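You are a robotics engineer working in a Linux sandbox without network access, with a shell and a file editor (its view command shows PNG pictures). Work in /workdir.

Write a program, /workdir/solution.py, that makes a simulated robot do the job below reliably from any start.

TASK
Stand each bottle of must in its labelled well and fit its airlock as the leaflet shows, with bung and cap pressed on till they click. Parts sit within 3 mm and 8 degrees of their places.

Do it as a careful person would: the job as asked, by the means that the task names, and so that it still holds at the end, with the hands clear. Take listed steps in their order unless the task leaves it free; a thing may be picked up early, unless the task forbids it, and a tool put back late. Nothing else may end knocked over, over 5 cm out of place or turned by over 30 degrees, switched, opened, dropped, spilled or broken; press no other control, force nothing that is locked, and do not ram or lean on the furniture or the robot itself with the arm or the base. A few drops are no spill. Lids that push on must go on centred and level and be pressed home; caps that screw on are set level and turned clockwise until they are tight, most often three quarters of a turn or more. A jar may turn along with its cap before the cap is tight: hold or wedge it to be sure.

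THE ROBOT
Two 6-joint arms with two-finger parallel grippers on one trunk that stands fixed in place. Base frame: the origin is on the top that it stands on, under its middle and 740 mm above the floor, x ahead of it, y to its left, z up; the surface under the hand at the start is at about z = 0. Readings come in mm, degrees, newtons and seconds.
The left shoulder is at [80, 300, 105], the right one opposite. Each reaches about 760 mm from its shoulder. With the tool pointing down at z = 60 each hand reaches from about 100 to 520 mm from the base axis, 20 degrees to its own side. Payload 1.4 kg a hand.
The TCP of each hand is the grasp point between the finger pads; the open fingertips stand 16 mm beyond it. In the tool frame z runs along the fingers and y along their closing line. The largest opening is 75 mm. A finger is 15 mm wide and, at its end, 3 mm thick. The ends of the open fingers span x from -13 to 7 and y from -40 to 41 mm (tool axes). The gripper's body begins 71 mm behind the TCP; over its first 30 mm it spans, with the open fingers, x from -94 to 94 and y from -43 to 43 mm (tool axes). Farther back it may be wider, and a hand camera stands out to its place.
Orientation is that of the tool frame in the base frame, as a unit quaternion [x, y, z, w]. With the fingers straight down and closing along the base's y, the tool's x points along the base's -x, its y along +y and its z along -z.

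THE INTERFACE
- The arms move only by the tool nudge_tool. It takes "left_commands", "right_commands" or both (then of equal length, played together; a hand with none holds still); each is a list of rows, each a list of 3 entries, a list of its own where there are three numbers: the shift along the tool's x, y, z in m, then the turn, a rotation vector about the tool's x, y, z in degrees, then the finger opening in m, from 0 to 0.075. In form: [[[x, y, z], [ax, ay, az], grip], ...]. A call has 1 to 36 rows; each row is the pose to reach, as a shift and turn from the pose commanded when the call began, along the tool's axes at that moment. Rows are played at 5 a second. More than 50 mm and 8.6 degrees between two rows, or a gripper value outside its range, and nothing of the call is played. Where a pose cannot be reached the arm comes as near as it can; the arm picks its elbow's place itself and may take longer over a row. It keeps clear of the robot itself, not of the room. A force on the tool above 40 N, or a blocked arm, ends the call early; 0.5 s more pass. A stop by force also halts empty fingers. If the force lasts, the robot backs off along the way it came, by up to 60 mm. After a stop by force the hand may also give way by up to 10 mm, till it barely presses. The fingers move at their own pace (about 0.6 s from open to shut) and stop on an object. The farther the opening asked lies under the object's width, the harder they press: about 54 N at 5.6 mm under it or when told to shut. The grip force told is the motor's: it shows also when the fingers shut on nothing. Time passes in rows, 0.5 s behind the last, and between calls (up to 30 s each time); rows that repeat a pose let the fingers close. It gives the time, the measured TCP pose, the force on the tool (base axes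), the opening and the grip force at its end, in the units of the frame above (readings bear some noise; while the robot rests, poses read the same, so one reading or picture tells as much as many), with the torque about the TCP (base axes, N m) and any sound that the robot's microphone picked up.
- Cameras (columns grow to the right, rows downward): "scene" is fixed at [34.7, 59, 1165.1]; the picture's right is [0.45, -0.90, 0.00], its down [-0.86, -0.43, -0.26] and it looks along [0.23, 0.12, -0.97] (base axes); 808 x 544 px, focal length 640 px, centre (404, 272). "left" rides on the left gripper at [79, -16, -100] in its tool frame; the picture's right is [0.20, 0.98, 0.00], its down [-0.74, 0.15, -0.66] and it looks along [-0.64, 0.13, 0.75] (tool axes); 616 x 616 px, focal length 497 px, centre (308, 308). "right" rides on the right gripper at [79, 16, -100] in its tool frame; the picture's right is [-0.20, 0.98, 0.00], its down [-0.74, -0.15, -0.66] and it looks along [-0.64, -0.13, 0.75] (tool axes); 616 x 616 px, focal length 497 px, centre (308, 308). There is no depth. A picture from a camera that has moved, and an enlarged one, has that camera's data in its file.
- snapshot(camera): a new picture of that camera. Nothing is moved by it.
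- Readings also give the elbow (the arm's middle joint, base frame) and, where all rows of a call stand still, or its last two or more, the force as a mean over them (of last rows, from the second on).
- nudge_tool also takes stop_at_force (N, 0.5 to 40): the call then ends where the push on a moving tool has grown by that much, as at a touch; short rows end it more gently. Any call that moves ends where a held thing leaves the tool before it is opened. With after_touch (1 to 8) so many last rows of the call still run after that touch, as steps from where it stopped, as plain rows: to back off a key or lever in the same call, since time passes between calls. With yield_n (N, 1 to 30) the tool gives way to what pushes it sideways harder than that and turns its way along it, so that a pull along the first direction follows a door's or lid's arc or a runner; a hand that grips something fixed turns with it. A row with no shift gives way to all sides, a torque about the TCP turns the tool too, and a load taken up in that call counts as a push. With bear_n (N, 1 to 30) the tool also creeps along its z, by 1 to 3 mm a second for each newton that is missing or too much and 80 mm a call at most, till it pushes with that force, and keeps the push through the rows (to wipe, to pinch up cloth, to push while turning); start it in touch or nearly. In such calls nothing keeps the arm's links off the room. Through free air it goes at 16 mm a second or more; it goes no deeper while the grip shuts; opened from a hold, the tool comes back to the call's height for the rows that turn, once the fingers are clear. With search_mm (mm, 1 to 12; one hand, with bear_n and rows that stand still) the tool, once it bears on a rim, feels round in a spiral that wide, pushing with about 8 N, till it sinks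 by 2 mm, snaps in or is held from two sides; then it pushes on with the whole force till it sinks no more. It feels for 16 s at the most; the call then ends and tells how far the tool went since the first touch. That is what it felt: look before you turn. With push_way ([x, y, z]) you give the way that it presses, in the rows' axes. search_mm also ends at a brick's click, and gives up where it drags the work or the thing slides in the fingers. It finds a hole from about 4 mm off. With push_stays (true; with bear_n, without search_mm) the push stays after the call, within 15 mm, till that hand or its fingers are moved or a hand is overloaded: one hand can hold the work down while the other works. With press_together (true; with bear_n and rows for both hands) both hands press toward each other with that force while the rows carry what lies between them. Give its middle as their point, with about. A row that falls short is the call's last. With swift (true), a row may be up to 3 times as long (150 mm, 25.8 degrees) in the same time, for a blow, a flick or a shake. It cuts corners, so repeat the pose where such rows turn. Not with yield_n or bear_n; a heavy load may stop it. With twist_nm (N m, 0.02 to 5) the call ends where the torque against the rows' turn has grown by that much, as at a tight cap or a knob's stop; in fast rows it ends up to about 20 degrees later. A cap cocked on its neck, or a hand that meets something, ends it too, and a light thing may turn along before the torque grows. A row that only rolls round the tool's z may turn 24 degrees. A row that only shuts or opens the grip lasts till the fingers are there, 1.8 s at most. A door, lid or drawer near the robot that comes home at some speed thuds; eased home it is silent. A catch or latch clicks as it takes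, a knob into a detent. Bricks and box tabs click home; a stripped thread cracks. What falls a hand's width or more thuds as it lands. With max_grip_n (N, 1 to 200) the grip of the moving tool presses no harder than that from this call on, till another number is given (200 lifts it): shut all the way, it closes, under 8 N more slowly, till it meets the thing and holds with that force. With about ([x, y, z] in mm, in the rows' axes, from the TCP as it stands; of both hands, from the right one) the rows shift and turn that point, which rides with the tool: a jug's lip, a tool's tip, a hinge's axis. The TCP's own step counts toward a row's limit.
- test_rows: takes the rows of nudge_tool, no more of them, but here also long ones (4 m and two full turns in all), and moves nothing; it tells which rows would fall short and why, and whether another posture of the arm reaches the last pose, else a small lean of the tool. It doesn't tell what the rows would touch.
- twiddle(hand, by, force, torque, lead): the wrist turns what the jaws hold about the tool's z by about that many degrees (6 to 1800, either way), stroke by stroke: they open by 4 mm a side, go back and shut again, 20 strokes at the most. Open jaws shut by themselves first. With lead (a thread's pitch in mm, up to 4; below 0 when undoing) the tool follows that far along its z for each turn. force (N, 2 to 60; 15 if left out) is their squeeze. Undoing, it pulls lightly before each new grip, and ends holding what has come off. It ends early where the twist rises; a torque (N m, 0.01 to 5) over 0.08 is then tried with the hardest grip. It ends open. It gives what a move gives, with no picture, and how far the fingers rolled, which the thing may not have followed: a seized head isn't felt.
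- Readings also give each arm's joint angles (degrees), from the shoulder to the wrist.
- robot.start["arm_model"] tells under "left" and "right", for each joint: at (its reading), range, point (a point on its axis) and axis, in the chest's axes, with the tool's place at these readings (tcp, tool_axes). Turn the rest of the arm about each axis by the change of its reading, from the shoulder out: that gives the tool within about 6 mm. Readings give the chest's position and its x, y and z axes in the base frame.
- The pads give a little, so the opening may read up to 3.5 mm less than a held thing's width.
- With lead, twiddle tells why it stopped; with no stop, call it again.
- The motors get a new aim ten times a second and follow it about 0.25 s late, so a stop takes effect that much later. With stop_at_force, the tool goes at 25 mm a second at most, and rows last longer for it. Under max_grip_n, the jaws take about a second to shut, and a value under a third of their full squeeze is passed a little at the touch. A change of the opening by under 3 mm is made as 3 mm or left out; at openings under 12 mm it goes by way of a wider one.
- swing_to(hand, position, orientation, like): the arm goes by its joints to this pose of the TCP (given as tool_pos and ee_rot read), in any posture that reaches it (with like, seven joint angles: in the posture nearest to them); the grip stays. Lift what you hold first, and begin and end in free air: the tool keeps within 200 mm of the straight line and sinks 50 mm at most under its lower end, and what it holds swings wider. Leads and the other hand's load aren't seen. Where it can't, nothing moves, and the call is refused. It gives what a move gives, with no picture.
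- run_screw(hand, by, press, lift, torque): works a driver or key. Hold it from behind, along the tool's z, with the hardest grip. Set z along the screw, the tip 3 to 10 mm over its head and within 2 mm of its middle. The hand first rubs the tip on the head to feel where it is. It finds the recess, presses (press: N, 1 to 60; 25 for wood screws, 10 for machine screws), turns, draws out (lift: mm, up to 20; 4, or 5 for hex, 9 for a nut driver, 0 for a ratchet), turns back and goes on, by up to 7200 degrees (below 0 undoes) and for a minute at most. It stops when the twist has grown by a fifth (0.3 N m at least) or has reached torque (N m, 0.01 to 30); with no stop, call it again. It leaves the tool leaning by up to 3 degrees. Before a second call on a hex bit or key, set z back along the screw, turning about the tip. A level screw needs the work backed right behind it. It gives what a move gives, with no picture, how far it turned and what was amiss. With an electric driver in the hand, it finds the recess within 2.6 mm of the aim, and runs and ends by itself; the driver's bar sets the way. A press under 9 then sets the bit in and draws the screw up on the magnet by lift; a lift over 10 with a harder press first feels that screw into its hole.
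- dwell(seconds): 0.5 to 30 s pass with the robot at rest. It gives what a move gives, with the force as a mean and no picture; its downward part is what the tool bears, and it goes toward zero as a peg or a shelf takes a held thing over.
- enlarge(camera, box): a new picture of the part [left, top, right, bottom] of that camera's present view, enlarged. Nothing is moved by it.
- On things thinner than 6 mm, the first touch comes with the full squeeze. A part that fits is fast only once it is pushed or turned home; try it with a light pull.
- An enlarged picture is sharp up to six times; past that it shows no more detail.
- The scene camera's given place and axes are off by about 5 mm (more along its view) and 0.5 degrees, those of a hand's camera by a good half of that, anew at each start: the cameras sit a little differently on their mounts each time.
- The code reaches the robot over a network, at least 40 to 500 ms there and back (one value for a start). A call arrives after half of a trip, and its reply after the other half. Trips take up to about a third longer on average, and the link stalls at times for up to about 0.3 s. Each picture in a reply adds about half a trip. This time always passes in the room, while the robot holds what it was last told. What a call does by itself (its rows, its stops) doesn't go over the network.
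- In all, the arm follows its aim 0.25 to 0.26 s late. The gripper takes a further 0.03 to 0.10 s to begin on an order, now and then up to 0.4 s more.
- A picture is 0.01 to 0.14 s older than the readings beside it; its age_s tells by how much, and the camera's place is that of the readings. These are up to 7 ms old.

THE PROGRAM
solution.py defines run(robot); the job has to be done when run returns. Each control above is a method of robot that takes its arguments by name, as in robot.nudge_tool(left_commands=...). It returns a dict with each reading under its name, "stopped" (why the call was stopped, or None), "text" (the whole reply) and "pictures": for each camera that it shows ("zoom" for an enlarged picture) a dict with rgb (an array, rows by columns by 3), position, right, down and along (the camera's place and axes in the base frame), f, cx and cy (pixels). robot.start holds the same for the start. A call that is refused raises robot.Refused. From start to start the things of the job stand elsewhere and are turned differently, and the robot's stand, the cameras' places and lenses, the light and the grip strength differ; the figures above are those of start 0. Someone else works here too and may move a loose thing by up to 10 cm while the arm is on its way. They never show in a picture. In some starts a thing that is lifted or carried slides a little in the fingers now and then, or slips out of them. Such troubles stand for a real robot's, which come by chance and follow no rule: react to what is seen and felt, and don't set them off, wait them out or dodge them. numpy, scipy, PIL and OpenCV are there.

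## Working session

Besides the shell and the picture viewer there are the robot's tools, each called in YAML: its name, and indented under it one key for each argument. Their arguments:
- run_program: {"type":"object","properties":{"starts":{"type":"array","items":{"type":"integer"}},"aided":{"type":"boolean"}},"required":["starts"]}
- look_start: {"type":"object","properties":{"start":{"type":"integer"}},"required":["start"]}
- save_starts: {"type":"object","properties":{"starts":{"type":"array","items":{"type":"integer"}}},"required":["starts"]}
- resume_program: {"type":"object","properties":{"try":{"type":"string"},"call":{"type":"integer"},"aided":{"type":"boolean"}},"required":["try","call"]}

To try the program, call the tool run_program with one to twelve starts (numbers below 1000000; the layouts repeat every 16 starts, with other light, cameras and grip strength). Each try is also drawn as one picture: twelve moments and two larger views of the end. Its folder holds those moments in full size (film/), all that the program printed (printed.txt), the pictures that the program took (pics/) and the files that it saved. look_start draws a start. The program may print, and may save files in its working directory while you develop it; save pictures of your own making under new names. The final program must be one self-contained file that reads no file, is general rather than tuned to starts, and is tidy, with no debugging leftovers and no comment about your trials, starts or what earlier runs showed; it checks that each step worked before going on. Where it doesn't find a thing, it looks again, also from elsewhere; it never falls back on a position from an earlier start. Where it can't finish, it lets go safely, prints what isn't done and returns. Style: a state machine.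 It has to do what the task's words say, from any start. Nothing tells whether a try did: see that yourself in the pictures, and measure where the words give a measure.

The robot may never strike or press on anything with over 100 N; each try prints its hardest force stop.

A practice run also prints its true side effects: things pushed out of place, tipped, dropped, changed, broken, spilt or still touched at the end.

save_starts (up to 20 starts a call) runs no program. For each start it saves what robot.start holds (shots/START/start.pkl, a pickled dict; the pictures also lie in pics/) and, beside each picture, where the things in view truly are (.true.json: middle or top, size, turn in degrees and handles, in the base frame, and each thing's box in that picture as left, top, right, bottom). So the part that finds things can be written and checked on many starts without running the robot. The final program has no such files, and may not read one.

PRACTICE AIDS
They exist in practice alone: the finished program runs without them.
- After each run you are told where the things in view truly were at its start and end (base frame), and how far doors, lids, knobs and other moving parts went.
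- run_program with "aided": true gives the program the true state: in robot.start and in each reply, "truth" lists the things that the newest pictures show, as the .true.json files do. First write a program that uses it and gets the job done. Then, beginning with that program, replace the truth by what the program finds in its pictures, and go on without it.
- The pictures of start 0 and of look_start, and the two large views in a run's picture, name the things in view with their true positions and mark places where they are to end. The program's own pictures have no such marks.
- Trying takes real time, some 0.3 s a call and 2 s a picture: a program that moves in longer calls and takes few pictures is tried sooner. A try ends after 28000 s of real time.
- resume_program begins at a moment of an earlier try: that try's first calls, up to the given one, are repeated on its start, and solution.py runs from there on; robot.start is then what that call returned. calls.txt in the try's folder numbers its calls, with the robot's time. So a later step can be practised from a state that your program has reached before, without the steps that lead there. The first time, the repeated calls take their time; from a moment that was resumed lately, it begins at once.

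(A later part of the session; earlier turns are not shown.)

View /workdir/v/m0.png

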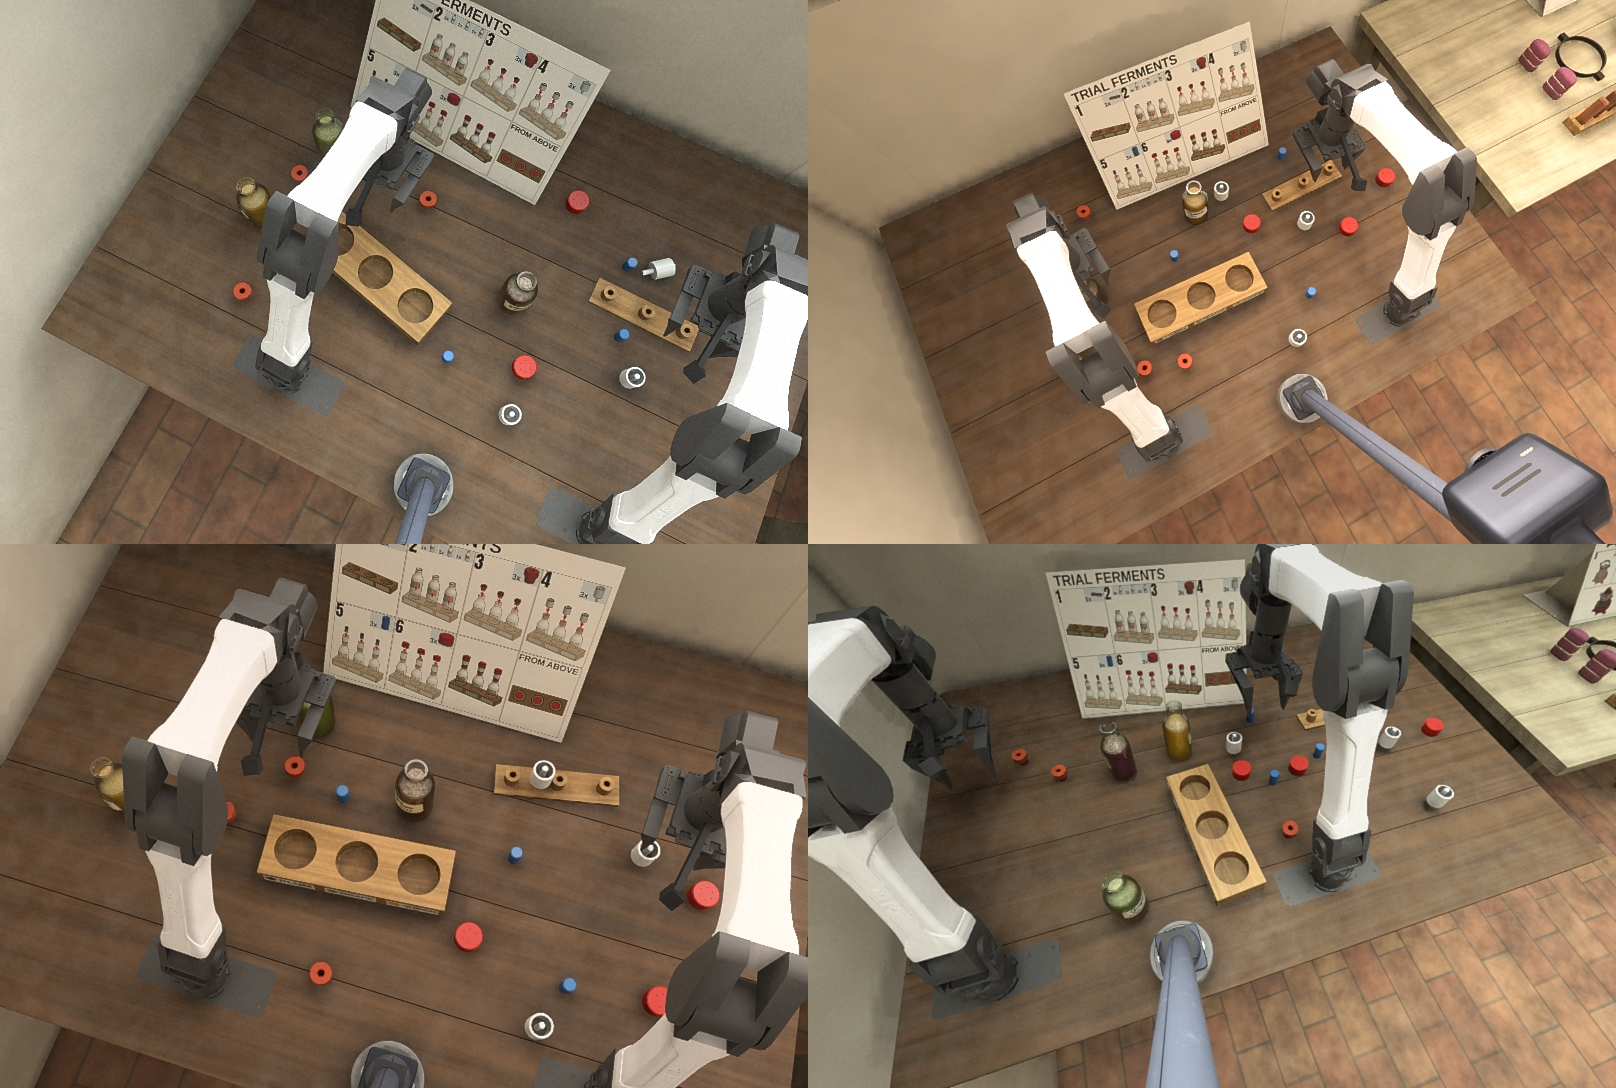

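View /workdir/v/m1.png

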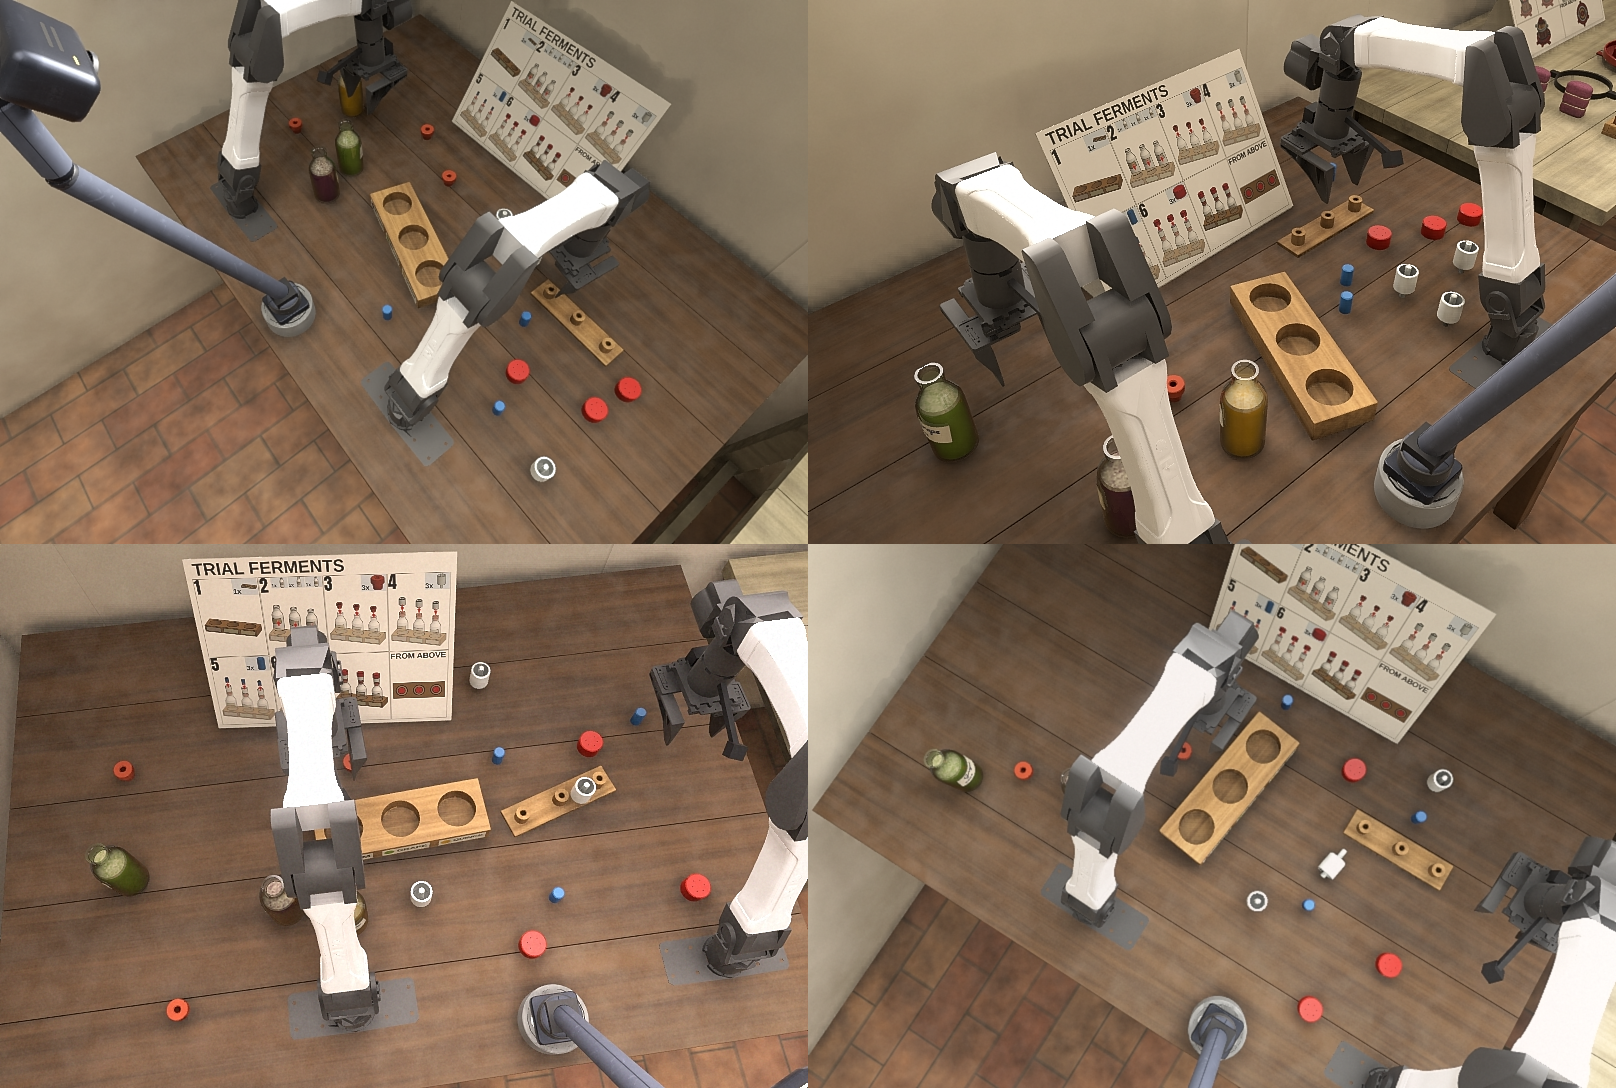

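View /workdir/v/m2.png

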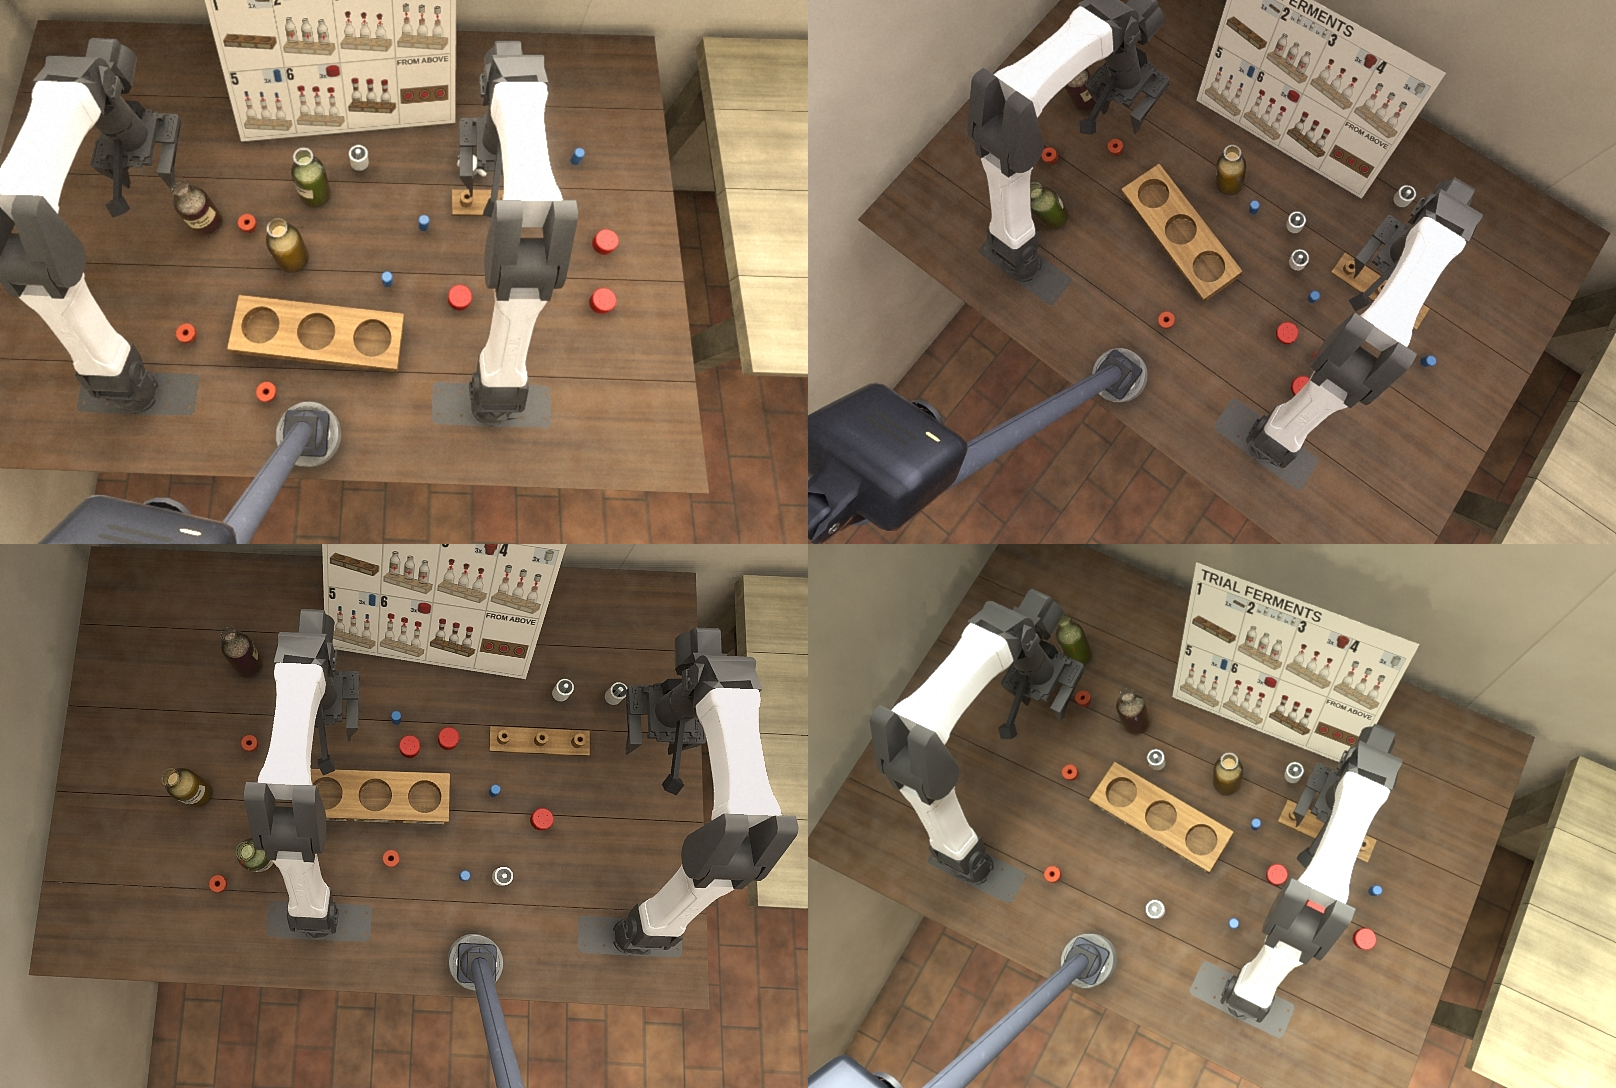

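View /workdir/v/m3.png

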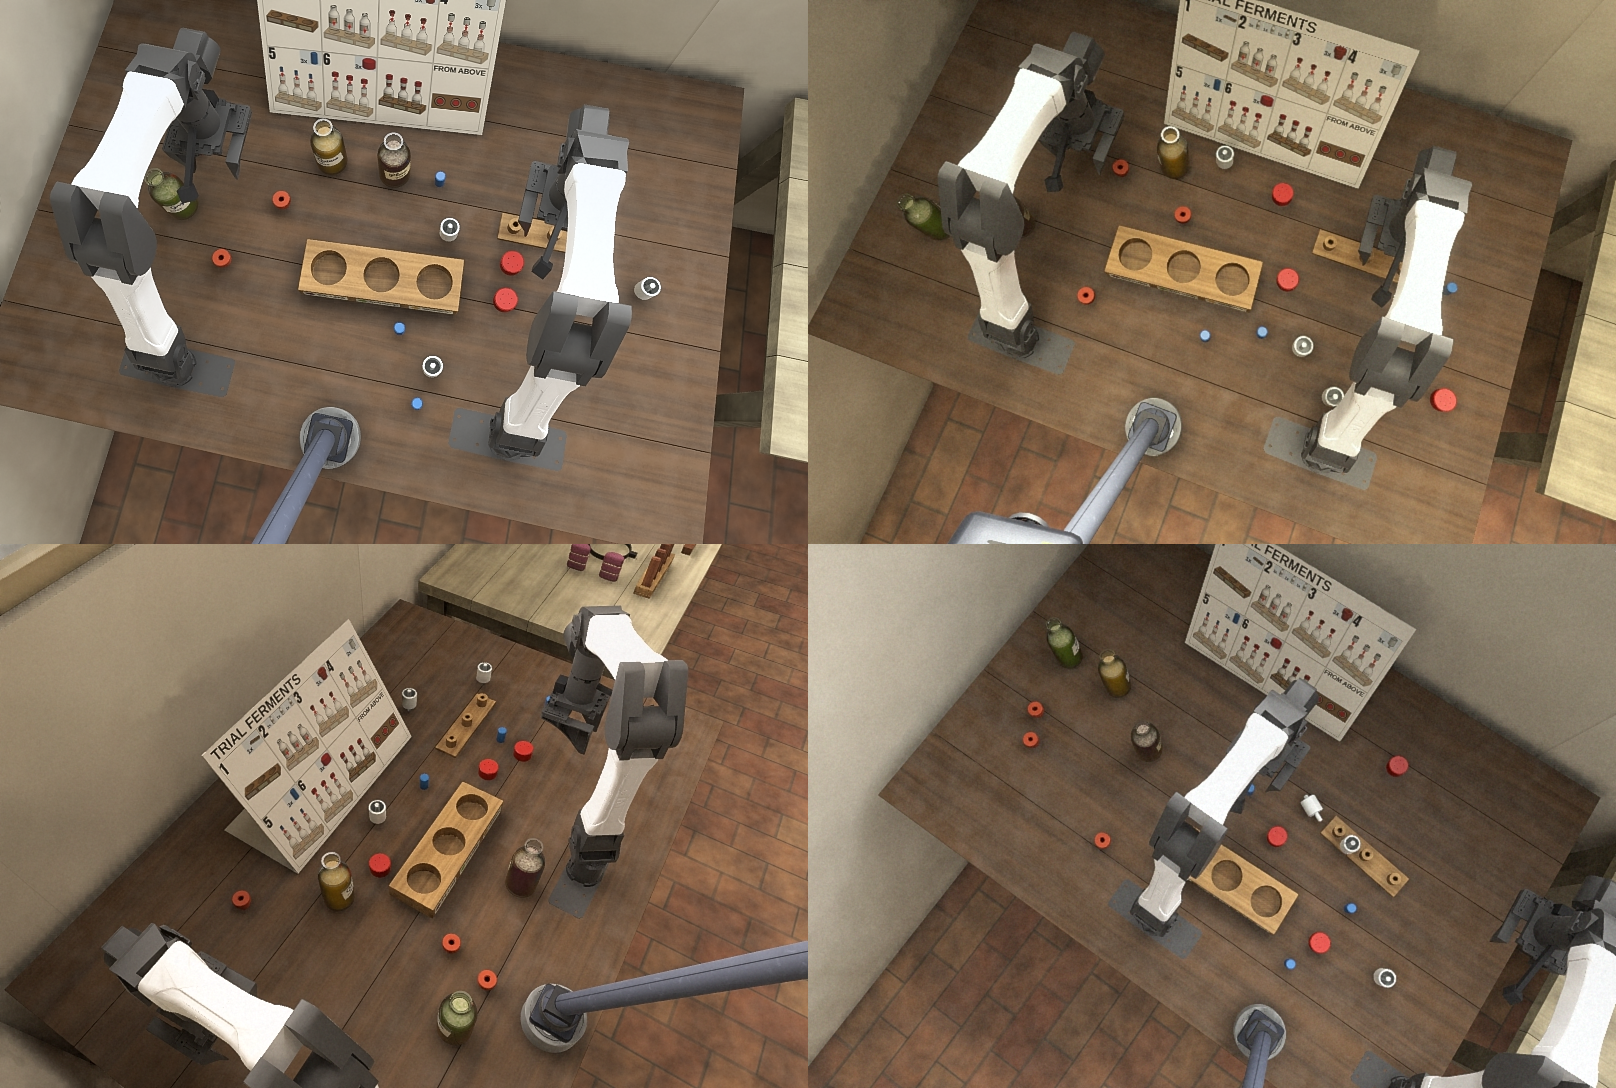

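```bash
cd /workdir; python3 -c "
import json,pickle
for i in range(16):
    s=pickle.load(open(f'shots/{i}/start.pkl','rb'))
    T={}
    for c in ['scene','left','right']:
        for t in json.load(open(f'shots/{i}/pics/000_{c}.true.json'))['things']:
            T[(t['name'],tuple(t['centre']))]=t
    sh={'airlock bell':'bell','airlock cap':'cap','airlock cup':'cup','airlock holder':'AH','bottle holder':'BH','rubber bung':'bung'}
    o=[];last=None
    for k in sorted(T):
        n=sh.get(k[0],k[0].split()[0]); t=T[k]
        x='%d,%d'%(k[1][0],k[1][1])
        if n in('AH','BH'): x+='/y%d'%t['yaw']
        if t['tilt'] or t['foot_top_z'][0]>1: x+='/t%d/z%d/y%d'%(t['tilt'],k[1][2],t['yaw'])
        o.append((n+':' if n!=last else '')+x); last=n
    print(i,s['left_tool_pos'],s['right_tool_pos'],s['pictures']['left']['f'],' '.join(o))
"
```

```text
0 [397.9, 293.6, 115.7] [398.8, -294.1, 124.6] 496.7 bell:215,55 392,-212 524,-177 cap:261,-76 599,-41 cup:169,-84 323,-251 540,-229/t90/z17/y-141 AH:451,-237/y-92 BH:294,241/y76 grape:486,436 plum:368,-8 quince:308,494 bung:155,445 408,464 470,218
1 [397.0, 295.9, 122.6] [397.4, -294.3, 126.0] 496.7 bell:192,-140 419,96 535,-265 cap:290,-308 358,-460 406,-106 cup:115,-55 344,-215 505,-76 BH:299,87/y-93 grape:282,395 plum:414,304 quince:496,-1 bung:187,185 216,269 619,239
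2 [397.9, 294.4, 126.6] [398.7, -295.3, 128.4] 496.7 bell:199,-212 370,-92 388,196 cap:216,-345 226,-56 394,-383 cup:128,-182 425,-279 501,-98/t0/z40/y-100 BH:282,137/y-85 grape:505,281 plum:409,84 quince:280,513 bung:110,136 303,363 408,284
3 [398.5, 294.1, 116.2] [398.1, -294.3, 126.4] 496.7 bell:294,-285 334,-413 489,-302 cap:311,-352 323,-714 336,-225 cup:135,-582 307,-572 397,-226 BH:210,-116/y-176 grape:108,68 plum:419,28 quince:439,-107 bung:163,-264 445,163 518,245
4 [396.9, 295.2, 130.2] [397.3, -294.0, 124.8] 496.7 bell:152,-125 193,-404 358,-307 cap:271,-375 330,-514 407,-527 cup:173,-527 466,-218 478,-113 BH:297,-27/y-107 grape:323,241 plum:232,211 quince:438,397 bung:286,425 474,60 528,205
5 [397.5, 294.8, 124.3] [398.4, -294.1, 127.6] 496.7 bell:276,-183 318,-234 544,-444 cap:286,-535 305,-453 351,-357 cup:150,-275 208,-399 236,-277 AH:440,-320/y-90 BH:256,-52/y-20 grape:443,400 plum:207,289 quince:197,110 bung:317,132 403,198
6 [398.2, 294.5, 128.8] [397.9, -293.8, 126.8] 496.7 bell:191,-50 451,-2 495,-268 cap:118,5 173,-281 454,-169 cup:217,171 355,-125/t0/z40/y46 604,7 BH:349,186/y-87 grape:316,641 plum:232,389 quince:200,290 bung:92,563 469,254 507,647
7 [397.6, 293.9, 123.4] [395.6, -294.6, 128.1] 496.7 bell:265,-29 509,-122 571,197 cap:111,-123 249,-204 525,23 cup:222,54 354,-31/t90/z17/y80 582,-117 AH:440,-120/y-90 BH:374,202/y-8 grape:137,636 plum:230,425 quince:510,339 bung:202,544 388,313
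8 [397.5, 294.1, 118.0] [398.4, -294.3, 125.1] 496.7 bell:271,-116 382,-178 529,-468 cap:243,-245 245,-497 358,-509 cup:501,-53 503,-267/t91/z17/y142 559,-285 BH:168,0/y85 grape:443,29 plum:377,227 quince:313,60 bung:66,77 161,226 369,145
9 [397.5, 294.2, 114.6] [398.1, -295.7, 124.1] 496.7 bell:347,-218 371,-469 434,-14 cap:187,-298 256,-215 cup:386,-152 449,-104 626,-254 AH:440,-320/y-90 BH:301,77/y72 grape:179,319 plum:428,436 quince:456,63 bung:138,-8 275,404 372,303
10 [397.6, 294.0, 117.3] [398.2, -295.0, 124.9] 496.7 bell:160,24 331,-30 471,172 cap:279,-125 413,142 434,65 cup:161,-46 535,-264 537,-158 BH:307,204/y-89 grape:177,417 plum:575,485 quince:301,561 bung:121,497 186,167 402,461
11 [396.7, 293.7, 116.7] [398.3, -293.9, 124.8] 496.7 bell:184,-224 365,-454 386,-180 cap:268,-471 282,-359 310,-262 cup:142,-74 417,62 514,-207 BH:315,1/y-96 grape:573,339 plum:485,150 quince:447,-87 bung:116,146 319,217 478,272
12 [397.8, 294.4, 118.3] [397.6, -294.9, 125.1] 496.7 bell:86,-133 208,-76 504,-91 cap:300,-253 371,-253 cup:152,-146 367,-494 401,-127 AH:440,-320/y-90 BH:294,-24/y-86 grape:356,378 plum:503,-3 quince:504,122 bung:267,270 399,192 473,375
13 [397.4, 293.7, 117.8] [397.9, -293.8, 125.3] 496.7 bell:187,-29 230,-128 433,-438 cap:227,-483 344,-141 508,-76 cup:160,-286 228,-206 532,56 BH:295,54/y-85 grape:214,547 plum:273,397 quince:496,151 bung:181,211 396,95 447,247
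14 [397.5, 294.7, 106.0] [157.7, -537.9, 125.3] 496.7 bell:352,-523 433,-315 cap:291,-509 333,-420 404,-95 cup:467,-184 472,-662 580,-492 AH:440,-520/y-90 BH:310,-200/y-90 grape:133,93 plum:154,-209 quince:436,-1 bung:122,1 206,-25 580,106
15 [396.7, 293.8, 121.8] [396.8, -294.6, 126.1] 496.7 bell:143,21 308,-21 400,291 cap:214,-7 348,186 629,56 cup:228,-146 413,53/t0/z40/y142 443,157/t90/z17/y-26 BH:216,226/y-88 grape:427,806 plum:352,527 quince:434,673 bung:129,483 217,745 279,781
```

```bash
cd /workdir; cat > solution.py <<'EOF'
import numpy as np, time, os, sys
from scipy.spatial.transform import Rotation as Ro
def run(robot):
    print(sys.version, os.getcwd(), [a for a in dir(robot) if not a.startswith('_')])
    print(robot.start.keys())
    t=time.time()
    r=robot.enlarge(camera='scene', box=[250,15,470,215]); print(time.time()-t, r['text'], {k:(v if k!='rgb' else v.shape) for k,v in r['pictures']['zoom'].items()}, list(r.keys()))
    r=robot.enlarge(camera='scene', box=[320,240,470,350]); print(r['pictures']['zoom']['rgb'].shape)
    r=robot.enlarge(camera='scene', box=[480,40,620,200]); print(r['pictures']['zoom']['rgb'].shape)
    t=time.time()
    r=robot.nudge_tool(left_commands=[[[0,0,-0.01],[0,0,0],0.075]]); print(time.time()-t, r['text'], list(r['pictures'].keys()))
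    r=robot.test_rows(left_commands=[[[0,0,-0.1],[0,0,0],0.075]]); print(r)
    t=time.time()
    r=robot.snapshot(camera='left'); print(time.time()-t, r['text'], list(r['pictures'].keys()))
    r=robot.enlarge(camera='left', box=[200,200,400,400]); print(r['pictures']['zoom']['rgb'].shape)
    r=robot.dwell(seconds=1); print(r['text'])
    print(r.get('truth'))
EOF
```

```text
(no output)
```

run_program:
  starts: [1]
  aided: true

```text
start 1: the program ran to its end; ended at 7 s after 8 calls; force stops 0; side effects: none; picture: runs/003_start1/film.png
truly, at the start (base frame, mm): bottle holder middle [299.0, 87.0, 19.0], turned -93.0 degrees; plum must bottle middle [414.0, 304.0, 71.0], turned 145.0 degrees; airlock cup middle [505.0, -76.0, 32.0], turned -90.0 degrees; airlock bell middle [419.0, 96.0, 17.0], turned -128.0 degrees; grape must bottle middle [282.0, 395.0, 71.0], turned 95.0 degrees; airlock cup middle [115.0, -55.0, 32.0], turned -158.0 degrees; airlock bell middle [192.0, -140.0, 17.0], turned 176.0 degrees; quince must bottle middle [496.0, -1.0, 71.0], turned -112.0 degrees; airlock cup middle [344.0, -215.0, 32.0], turned -52.0 degrees; airlock bell middle [535.0, -265.0, 17.0], turned 41.0 degrees; rubber bung middle [619.0, 239.0, 14.0], turned 113.0 degrees; airlock cap middle [358.0, -460.0, 12.0], turned 32.0 degrees; rubber bung middle [187.0, 185.0, 14.0], turned -158.0 degrees; airlock cap middle [406.0, -106.0, 12.0], turned 30.0 degrees; rubber bung middle [216.0, 269.0, 14.0], turned 71.0 degrees; airlock cap middle [290.0, -308.0, 12.0], turned -162.0 degrees
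truly, at the end (base frame, mm): bottle holder middle [299.0, 87.0, 19.0], turned -93.0 degrees; plum must bottle middle [414.0, 304.0, 71.0], turned 145.0 degrees; airlock cup middle [505.0, -76.0, 32.0], turned -90.0 degrees; airlock bell middle [419.0, 96.0, 17.0], turned -128.0 degrees; grape must bottle middle [282.0, 395.0, 71.0], turned 95.0 degrees; airlock cup middle [115.0, -55.0, 32.0], turned -158.0 degrees; airlock bell middle [192.0, -140.0, 17.0], turned 176.0 degrees; quince must bottle middle [496.0, -1.0, 71.0], turned -112.0 degrees; airlock cup middle [344.0, -215.0, 32.0], turned -52.0 degrees; airlock bell middle [535.0, -265.0, 17.0], turned 41.0 degrees; rubber bung middle [619.0, 239.0, 14.0], turned 113.0 degrees; airlock cap middle [358.0, -460.0, 12.0], turned 32.0 degrees; rubber bung middle [187.0, 185.0, 14.0], turned -158.0 degrees; airlock cap middle [406.0, -106.0, 12.0], turned 30.0 degrees; rubber bung middle [216.0, 269.0, 14.0], turned 71.0 degrees; airlock cap middle [290.0, -308.0, 12.0], turned -162.0 degrees
5]
right_moment: [-0.03, 0.01, 0.0]
right_opening: 75.0
right_grasp_force: 0.1
right_joint angles: [0.5, 25.0, 0.0, 73.8, 81.6, 89.2, 0.8]
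right_elbow: [192.1, -299.0, 343.9]
chest position: [0.0, -0.0, 105.1]
chest axes: [[1.0, 0.0, 0.0], [0.0, 1.0, 0.0], [0.0, 0.0, 1.0]]
[{'name': 'bottle holder', 'centre': [299.0, 87.0, 19.0], 'size': [288.0, 96.0, 38.0], 'yaw': -93.0, 'tilt': 0, 'foot_top_z': [0.0, 38.0]}, {'name': 'plum must bottle', 'centre': [414.0, 304.0, 71.0], 'size': [60.0, 60.0, 142.0], 'yaw': 145.0, 'tilt': 0, 'foot_top_z': [0.0, 142.0]}, {'name': 'airlock cup', 'centre': [505.0, -76.0, 32.0], 'size': [34.0, 34.0, 64.0], 'yaw': -90.0, 'tilt': 0, 'foot_top_z': [0.0, 64.0]}, {'name': 'airlock bell', 'centre': [419.0, 96.0, 17.0], 'size': [19.0, 19.0, 33.0], 'yaw': -128.0, 'tilt': 0, 'foot_top_z': [0.0, 33.0]}, {'name': 'grape must bottle', 'centre': [282.0, 395.0, 71.0], 'size': [60.0, 60.0, 142.0], 'yaw': 95.0, 'tilt': 0, 'foot_top_z': [0.0, 142.0]}, {'name': 'airlock cup', 'centre': [115.0, -55.0, 32.0], 'size': [34.0, 34.0, 64.0], 'yaw': -158.0, 'tilt': 0, 'foot_top_z': [0.0, 64.0]}, {'name': 'airlock bell', 'centre': [192.0, -140.0, 17.0], 'size': [19.0, 19.0, 33.0], 'yaw': 176.0, 'tilt': 0, 'foot_top_z': [0.0, 33.0]}, {'name': 'quince must bottle', 'centre': [496.0, -1.0, 71.0], 'size': [60.0, 60.0, 142.0], 'yaw': -112.0, 'tilt': 0, 'foot_top_z': [0.0, 142.0]}, {'name': 'airlock cup', 'centre': [344.0, -215.0, 32.0], 'size': [34.0, 34.0, 64.0], 'yaw': -52.0, 'tilt': 0, 'foot_top_z': [0.0, 64.0]}, {'name': 'airlock bell', 'centre': [535.0, -265.0, 17.0], 'size': [19.0, 19.0, 33.0], 'yaw': 41.0, 'tilt': 0, 'foot_top_z': [0.0, 33.0]}, {'name': 'rubber bung', 'centre': [619.0, 239.0, 14.0], 'size': [32.0, 32.0, 28.0], 'yaw': 113.0, 'tilt': 0, 'foot_top_z': [0.0, 28.0]}, {'name': 'airlock cap', 'centre': [358.0, -460.0, 12.0], 'size': [41.0, 41.0, 24.0], 'yaw': 32.0, 'tilt': 0, 'foot_top_z': [0.0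, 24.0]}, {'name': 'rubber bung', 'centre': [187.0, 185.0, 14.0], 'size': [32.0, 32.0, 28.0], 'yaw': -158.0, 'tilt': 0, 'foot_top_z': [0.0, 28.0]}, {'name': 'airlock cap', 'centre': [406.0, -106.0, 12.0], 'size': [41.0, 41.0, 24.0], 'yaw': 30.0, 'tilt': 0, 'foot_top_z': [0.0, 24.0]}, {'name': 'rubber bung', 'centre': [216.0, 269.0, 14.0], 'size': [32.0, 32.0, 28.0], 'yaw': 71.0, 'tilt': 0, 'foot_top_z': [0.0, 28.0]}, {'name': 'airlock cap', 'centre': [290.0, -308.0, 12.0], 'size': [41.0, 41.0, 24.0], 'yaw': -162.0, 'tilt': 0, 'foot_top_z': [0.0, 24.0]}]
```

```bash
cd /workdir; ls -R runs/003_start1; cat runs/003_start1/calls.txt; grep -v -E '^(right_|chest|\[\{)' runs/003_start1/printed.txt | cut -c1-900
```

```text
runs/003_start1:
calls.txt
film
film.png
pics
printed.txt
solution.py

runs/003_start1/film:
00_0s.png
01_0s.png
02_0s.png
03_6s.png
04_6s.png
05_6s.png
06_6s.png
07_6s.png
08_6s.png
09_7s.png
10_7s.png
11_7s.png

runs/003_start1/pics:
000_left.json
000_left.png
000_right.json
000_right.png
000_scene.json
000_scene.png
001_zoom.json
001_zoom.png
002_zoom.json
002_zoom.png
003_zoom.json
003_zoom.png
006_left.json
006_left.png
007_zoom.json
007_zoom.png
1 0.2 s enlarge
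2 0.9 s enlarge
3 1.5 s enlarge
4 2.9 s nudge_tool
5 3.3 s test_rows
6 3.7 s snapshot
7 4.3 s enlarge
8 6.4 s dwell
3.13.15 (main, Aug  5 2026, 12:25:43) [GCC 15.3.0] /workdir/runs/003_start1 ['Refused', 'start']
dict_keys(['stopped', 'text', 'time_s', 'left_tool_pos', 'left_ee_rot', 'left_contact_force', 'left_moment', 'left_opening', 'left_grasp_force', 'left_joint angles', 'left_elbow', 'right_tool_pos', 'right_ee_rot', 'right_contact_force', 'right_moment', 'right_opening', 'right_grasp_force', 'right_joint angles', 'right_elbow', 'chest position', 'chest axes', 'truth', 'pictures', 'arm_model'])
0.7035455703735352 2.72 times; it has an f, cx and cy of its own {'position': array([  56.6,  181.4, 1070.2]), 'right': array([-0.4667, -0.8844,  0.    ]), 'down': array([-0.8459,  0.4464, -0.2918]), 'along': array([ 0.2581, -0.1362, -0.9565]), 'f': 1290.0, 'cx': 523.7, 'cy': 699.0, 'age_s': 0.037, 'rgb': (544, 808, 3)} ['stopped', 'text', '2.72 times; it has an f, cx and cy of its own', 'truth', 'pictures']
(544, 808, 3)
(544, 808, 3)
0.6127829551696777 time_s: 2.9
left_tool_pos: [396.7, 295.4, 128.7]
left_ee_rot: [-0.003, 1.0, -0.004, 0.002]
left_contact_force: [-1.5, 0.1, -1.5]
left_moment: [0.0, -0.03, 0.0]
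left_opening: 75.0
left_grasp_force: 0.1
left_joint angles: [0.4, 24.3, 0.0, 74.2, 81.3, 89.6, 0.8]
left_elbow: [187.9, 298.9, 346.0]
left joints allow a turn about the tool's z of: [120.0, -120.0]
{'stopped': None, 'text': 'left hand would fall short: row 1 (row 1: joint 4 at its end (1 is at the shoulder); short by 77.0 mm and 0.0 degrees; no clear posture reaches the last pose from here; it does with the tool turned by [21.0, -21.0, 0.0] degrees about the base axes)', 'left hand would fall short': 'row 1 (row 1: joint 4 at its end (1 is at the shoulder); short by 77.0 mm and 0.0 degrees; no clear posture reaches the last pose from here; it does with the tool turned by [21.0, -21.0, 0.0] degrees about the base axes)', 'truth': [{'name': 'bottle holder', 'centre': [299.0, 87.0, 19.0], 'size': [288.0, 96.0, 38.0], 'yaw': -93.0, 'tilt': 0, 'foot_top_z': [0.0, 38.0]}, {'name': 'plum must bottle', 'centre': [414.0, 304.0, 71.0], 'size': [60.0, 60.0, 142.0], 'yaw': 145.0, 'tilt': 0, 'foot_top_z': [0.0, 142.0]}, {'name': 'airlock cup', 'centre': [505.0, -76.0, 32.0], 'size': [34.0, 34.0
0.6590421199798584 taken ['left']
(616, 616, 3)
time_s: 6.4
left_tool_pos: [395.5, 295.8, 130.0]
left_ee_rot: [-0.004, 1.0, -0.004, 0.0]
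left_contact_force: [-2.4, 0.0, -1.6]
left_mean force: [-2.34, -0.09, -1.77]
left_moment: [-0.01, -0.04, 0.02]
left_opening: 75.0
left_grasp_force: 0.1
left_joint angles: [0.4, 24.3, 0.0, 73.9, 81.8, 89.6, 0.8]
left_elbow: [189.0, 299.1, 346.0]
```

View /workdir/runs/003_start1/pics/001_zoom.png

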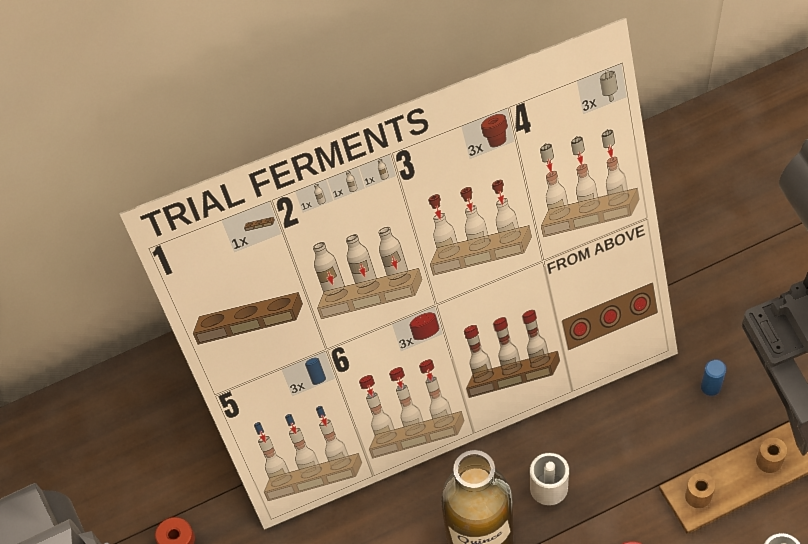

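View /workdir/runs/003_start1/film.png

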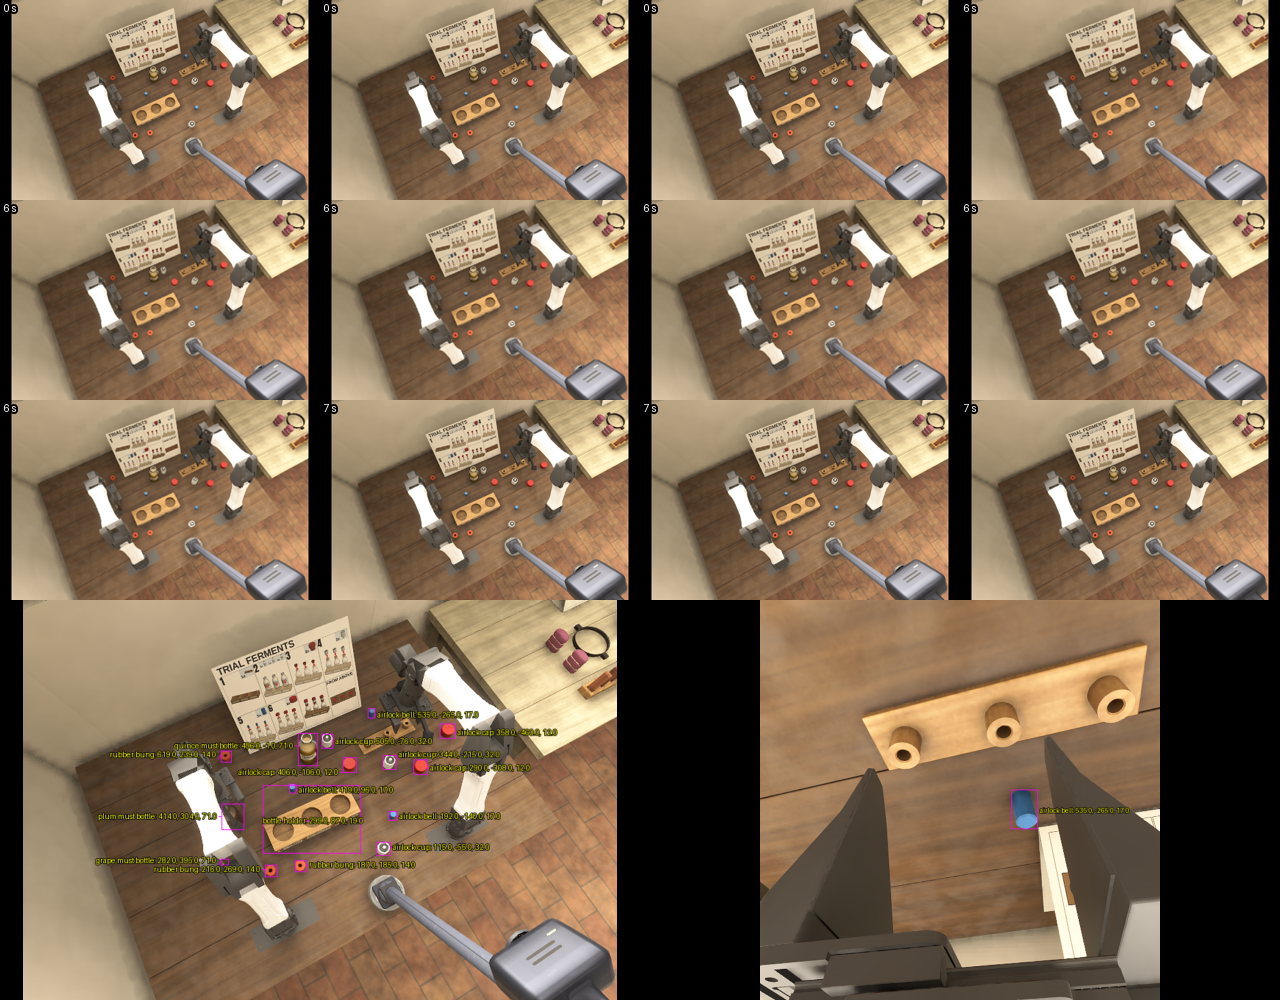

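```bash
cd /workdir; mkdir -p dev; cat > dev/kin.py <<'EOF'
import numpy as np
from scipy.spatial.transform import Rotation as Rot
SIDE={'left':1,'right':-1}
LIM=np.array([[-148,173],[-88,118],[2,175],[-88,88],[2,178],[-118,118]],float)
L1,FA,FB,L5,L6,OFF=264.0,245.0,60.0,74.1,166.2,44.2
def rz(a):
    c,s=np.cos(a),np.sin(a); return np.array([[c,-s,0],[s,c,0],[0,0,1.]])
def ry(a):
    c,s=np.cos(a),np.sin(a); return np.array([[c,0,s],[0,1.,0],[-s,0,c]])
def rx(a):
    c,s=np.cos(a),np.sin(a); return np.array([[1.,0,0],[0,c,-s],[0,s,c]])
def fk(hand,q,full=False):
    s=SIDE[hand]; q=np.radians(q)
    R=rz(-s*q[0]); sh=np.array([60.,300*s,105])+R@[20,0,0]
    R=R@ry(q[1]); el=sh+R@[0,0,L1]
    R=R@ry(q[2]); wr=el+R@[-FB,0,FA]
    R=R@ry(q[3]); p6=wr+R@[0,0,L5]
    R=R@rx(-s*(q[4]-np.pi/2))@rz(-s*q[5])
    p=p6+R@[OFF,0,L6]
    return (p,R,sh,el,wr,p6) if full else (p,R)
def ik(hand,p,R):
    s=SIDE[hand]
    p6=p-R@[OFF,0,L6]; d=p6-[60,300*s,105]
    yaw=np.arctan2(d[1],d[0]); r=np.hypot(d[0],d[1])
    M=rz(-yaw)@R; z=M[:,2]
    b=np.arctan2(z[0],z[2])%(2*np.pi)
    N=ry(-b)@M
    a6=np.arctan2(-N[1,2],N[2,2]); a7=np.arctan2(-N[0,1],N[0,0])
    u,w=r-20-L5*np.sin(b),d[2]-L5*np.cos(b)
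    D=np.hypot(u,w); L2=np.hypot(FA,FB)
    c=(D*D-L1*L1-L2*L2)/(2*L1*L2)
    if abs(c)>1: return None
    e=np.arccos(c)
    q2=np.arctan2(u,w)-np.arctan2(L2*np.sin(e),L1+L2*np.cos(e)); q3=e+np.arctan2(FB,FA)
    return np.degrees([-s*yaw,q2,q3,b-q2-q3,np.pi/2-s*a6,-s*a7])
def tool_R(az,tilt,roll=0):
    return rz(np.radians(az))@ry(np.radians(180-tilt))@rz(np.radians(roll))
def margin(q):
    return -99 if q is None else np.minimum(q-LIM[:,0],LIM[:,1]-q).min()
EOF
python3 - <<'EOF'
import sys; sys.path.insert(0,'/workdir/dev')
from kin import *
import pickle
np.set_printoptions(precision=2,suppress=True)
for i in [0,3,14]:
    s=pickle.load(open(f'/workdir/shots/{i}/start.pkl','rb'))
    for h in SIDE:
        m=s['arm_model'][h]; q=np.array(m['at'])[[0,1,3,4,5,6]]
        p,R=fk(h,q); print(h,q,p-np.array(m['tcp'])-[0,0,105],p-s[h+'_tool_pos'],np.degrees(Rot.from_matrix(R@np.array(m['tool_axes'])).as_rotvec()),ik(h,p,R)-q)
for th in [20,30,35,40,50,70,90]:
    o=[]
    for z in [15,40,100,170,200,230,260,290]:
        rs=[r for r in range(60,800,5) if margin(ik('left',np.array([60+r,300,z]),tool_R(0,th)))>2]
        o.append('%d:%s'%(z,(min(rs),max(rs)) if rs else None))
    print(th,' '.join(o))
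EOF
```

```text
left [ 0.65 24.72 76.52 78.85 89.37  0.84] [-0.23 -0.01 -0.01] [-0.13  0.09 -0.01] [0.   0.01 0.  ] [ 0. -0.  0. -0.  0.  0.]
right [ 0.55 25.47 73.49 81.52 89.31  0.81] [-0.16 -0.02 -0.05] [-0.16 -0.02 -0.05] [-0. -0. -0.] [-0. -0.  0. -0.  0. -0.]
left [ 0.57 24.9  76.16 79.07 89.4   0.83] [-0.17  0.05 -0.04] [-0.17  0.15 -0.04] [0. 0. 0.] [ 0.  0.  0. -0.  0.  0.]
right [ 0.52 25.15 73.51 81.66 89.28  0.84] [-0.24  0.   -0.03] [-0.24  0.1  -0.03] [-0.01 -0.   -0.01] [-0. -0.  0. -0.  0. -0.]
left [ 0.48 24.55 78.96 76.58 89.38  0.79] [-0.18 -0.03  0.02] [-0.18  0.07  0.02] [ 0. -0.  0.] [ 0. -0.  0. -0.  0.  0.]
right [-58.89   1.78 102.91  76.04  90.61 -58.37] [-0.21  0.03 -0.09] [-0.11 -0.07 -0.09] [ 0.  0. -0.] [ 0. -0.  0. -0.  0.  0.]
20 15:(60, 550) 40:(60, 545) 100:(60, 515) 170:(90, 470) 200:(125, 435) 230:(175, 385) 260:None 290:None
30 15:(60, 595) 40:(60, 590) 100:(60, 565) 170:(70, 525) 200:(90, 500) 230:(120, 470) 260:(160, 435) 290:(225, 365)
35 15:(85, 620) 40:(70, 610) 100:(60, 585) 170:(65, 550) 200:(80, 525) 230:(100, 500) 260:(130, 470) 290:(175, 430)
40 15:(110, 640) 40:(95, 635) 100:(75, 610) 170:(75, 575) 200:(75, 555) 230:(85, 530) 260:(110, 500) 290:(140, 465)
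50 15:(155, 680) 40:(145, 675) 100:(105, 655) 170:(100, 625) 200:(100, 605) 230:(100, 585) 260:(100, 560) 290:(100, 530)
70 15:(320, 745) 40:(305, 740) 100:(200, 730) 170:(155, 710) 200:(145, 695) 230:(145, 680) 260:(145, 665) 290:(145, 640)
90 15:(520, 770) 40:(485, 775) 100:(350, 775) 170:(235, 760) 200:(220, 755) 230:(200, 745) 260:(175, 735) 290:(170, 720)
```

```bash
cd /workdir; sed -i 's/166.2,44.2/166.2,44.0/' dev/kin.py; cat > dev/exp.py <<'EOF'
import sys; sys.path.insert(0,'/workdir/dev')
from kin import *
import pickle
np.set_printoptions(precision=2,suppress=True,linewidth=150)
class X:
    def __init__(s,robot):
        s.r=robot; s.last=robot.start; s.cmd={}; s.grip={'left':.075,'right':.075}; s.log=[]; s.n=0
        for h in SIDE: s.cmd[h]=s.pose(h)
    def pose(s,h): return np.array(s.last[h+'_tool_pos']),Rot.from_quat(s.last[h+'_ee_rot']).as_matrix()
    def q(s,h): return np.array(s.last[h+'_joint angles'])[[0,1,3,4,5,6]]
    def call(s,name,**k):
        r=getattr(s.r,name)(**k); s.n+=1
        if 'left_tool_pos' in r: s.last=r
        s.log.append((s.n,name,k,{a:b for a,b in r.items() if a!='pictures'},{h:s.cmd[h] for h in SIDE}))
        return r
    def save(s): pickle.dump(s.log,open('log.pkl','wb'))
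    def rep(s,h,tag=''):
        p,R=s.pose(h); c=s.cmd[h]
        extra=[l for l in s.last['text'].split('\n') if not l.startswith(('left_','right_','chest','time_s','left joints','right joints'))]
        print(s.n,tag,h,'t',s.last['time_s'],p,'err',p-c[0],np.degrees(Rot.from_matrix(R@c[1].T).as_rotvec()),'F',s.last[h+'_contact_force'],'open',s.last[h+'_opening'],s.last[h+'_grasp_force'],s.last['stopped'],extra)
    def swing(s,h,p,R):
        s.cmd[h]=(np.array(p,float),R)
        s.call('swing_to',hand=h,position=[float(x) for x in p],orientation=Rot.from_matrix(R).as_quat().tolist()); s.rep(h,'swing')
    def line(s,h,p=None,R=None,grip=None,step=25,hold=0,**k):
        p0,R0=s.cmd[h]; p=p0 if p is None else np.array(p,float); R=R0 if R is None else R
        if grip is not None: s.grip[h]=grip/1000
        d=R0.T@(p-p0); w=np.degrees(Rot.from_matrix(R0.T@R).as_rotvec())
        n=int(max(1,np.ceil(np.linalg.norm(d)/step),np.ceil(np.linalg.norm(w)/6)))
        rows=[[(d*t/1000).tolist(),(w*t).tolist(),s.grip[h]] for t in list(np.arange(1,n+1)/n)+[1]*hold]
        s.cmd[h]=(p,R)
        r=s.call('nudge_tool',**{h+'_commands':rows},**k); s.rep(h,'line'); return r
    def dwell(s,h,t=1): s.call('dwell',seconds=t); s.rep(h,'dwell')
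    def snap(s,c): r=s.call('snapshot',camera=c); print(s.n,'snap',c); return r['pictures'][c]
    def zoom(s,c,pt,rad,pic):
        d=np.array(pt)-pic['position']; z=d@pic['along']
        u=pic['cx']+pic['f']*(d@pic['right'])/z; v=pic['cy']+pic['f']*(d@pic['down'])/z; w=pic['f']*rad/z
        H,W=pic['rgb'].shape[:2]
        r=s.call('enlarge',camera=c,box=[int(max(0,u-w)),int(max(0,v-w)),int(min(W,u+w)),int(min(H,v+w))]); print(s.n,'zoom',c); return r['pictures']['zoom']
EOF
cat > solution.py <<'EOF'
import sys; sys.path.insert(0,'/workdir/dev')
from exp import *
def run(robot):
    x=X(robot)
    for h in SIDE:
        x.line(h,x.cmd[h][0]+[0,0,20])
        x.line(h,[380,295*SIDE[h],240],tool_R(0,35)); x.dwell(h)
    def look(h,pt,az,tilt,back,up,rad=40):
        a=np.radians(az); p=np.array(pt)+[-back*np.cos(a),-back*np.sin(a),up]
        x.swing(h,[p[0],p[1],230],tool_R(az,max(tilt,35)))
        x.line(h,p,tool_R(az,tilt)); x.dwell(h)
        pic=x.snap(h); x.zoom(h,pt,rad,pic)
        x.line(h,[p[0],p[1],230],tool_R(az,max(tilt,35)))
    look('left',[267,270,14],-8,35,5,35)
    look('right',[367,-494,32],-32,35,25,45,55)
    look('right',[300,-253,12],10,35,5,35)
    look('right',[504,-91,17],20,30,0,45)
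    look('left',[356,378,71],15,25,80,60,95)
    look('left',[356,378,135],15,35,25,25,45)
    look('right',[294,-24,19],35,20,60,110,170)
    x.swing('left',[330,170,250],tool_R(-40,50))
    x.swing('right',[330,-170,300],tool_R(70,60))
    x.dwell('right'); x.snap('right'); x.snap('left'); pic=x.snap('scene'); x.zoom('scene',[280,190,330],200,pic)
    x.save()
EOF
```

```text
(no output)
```

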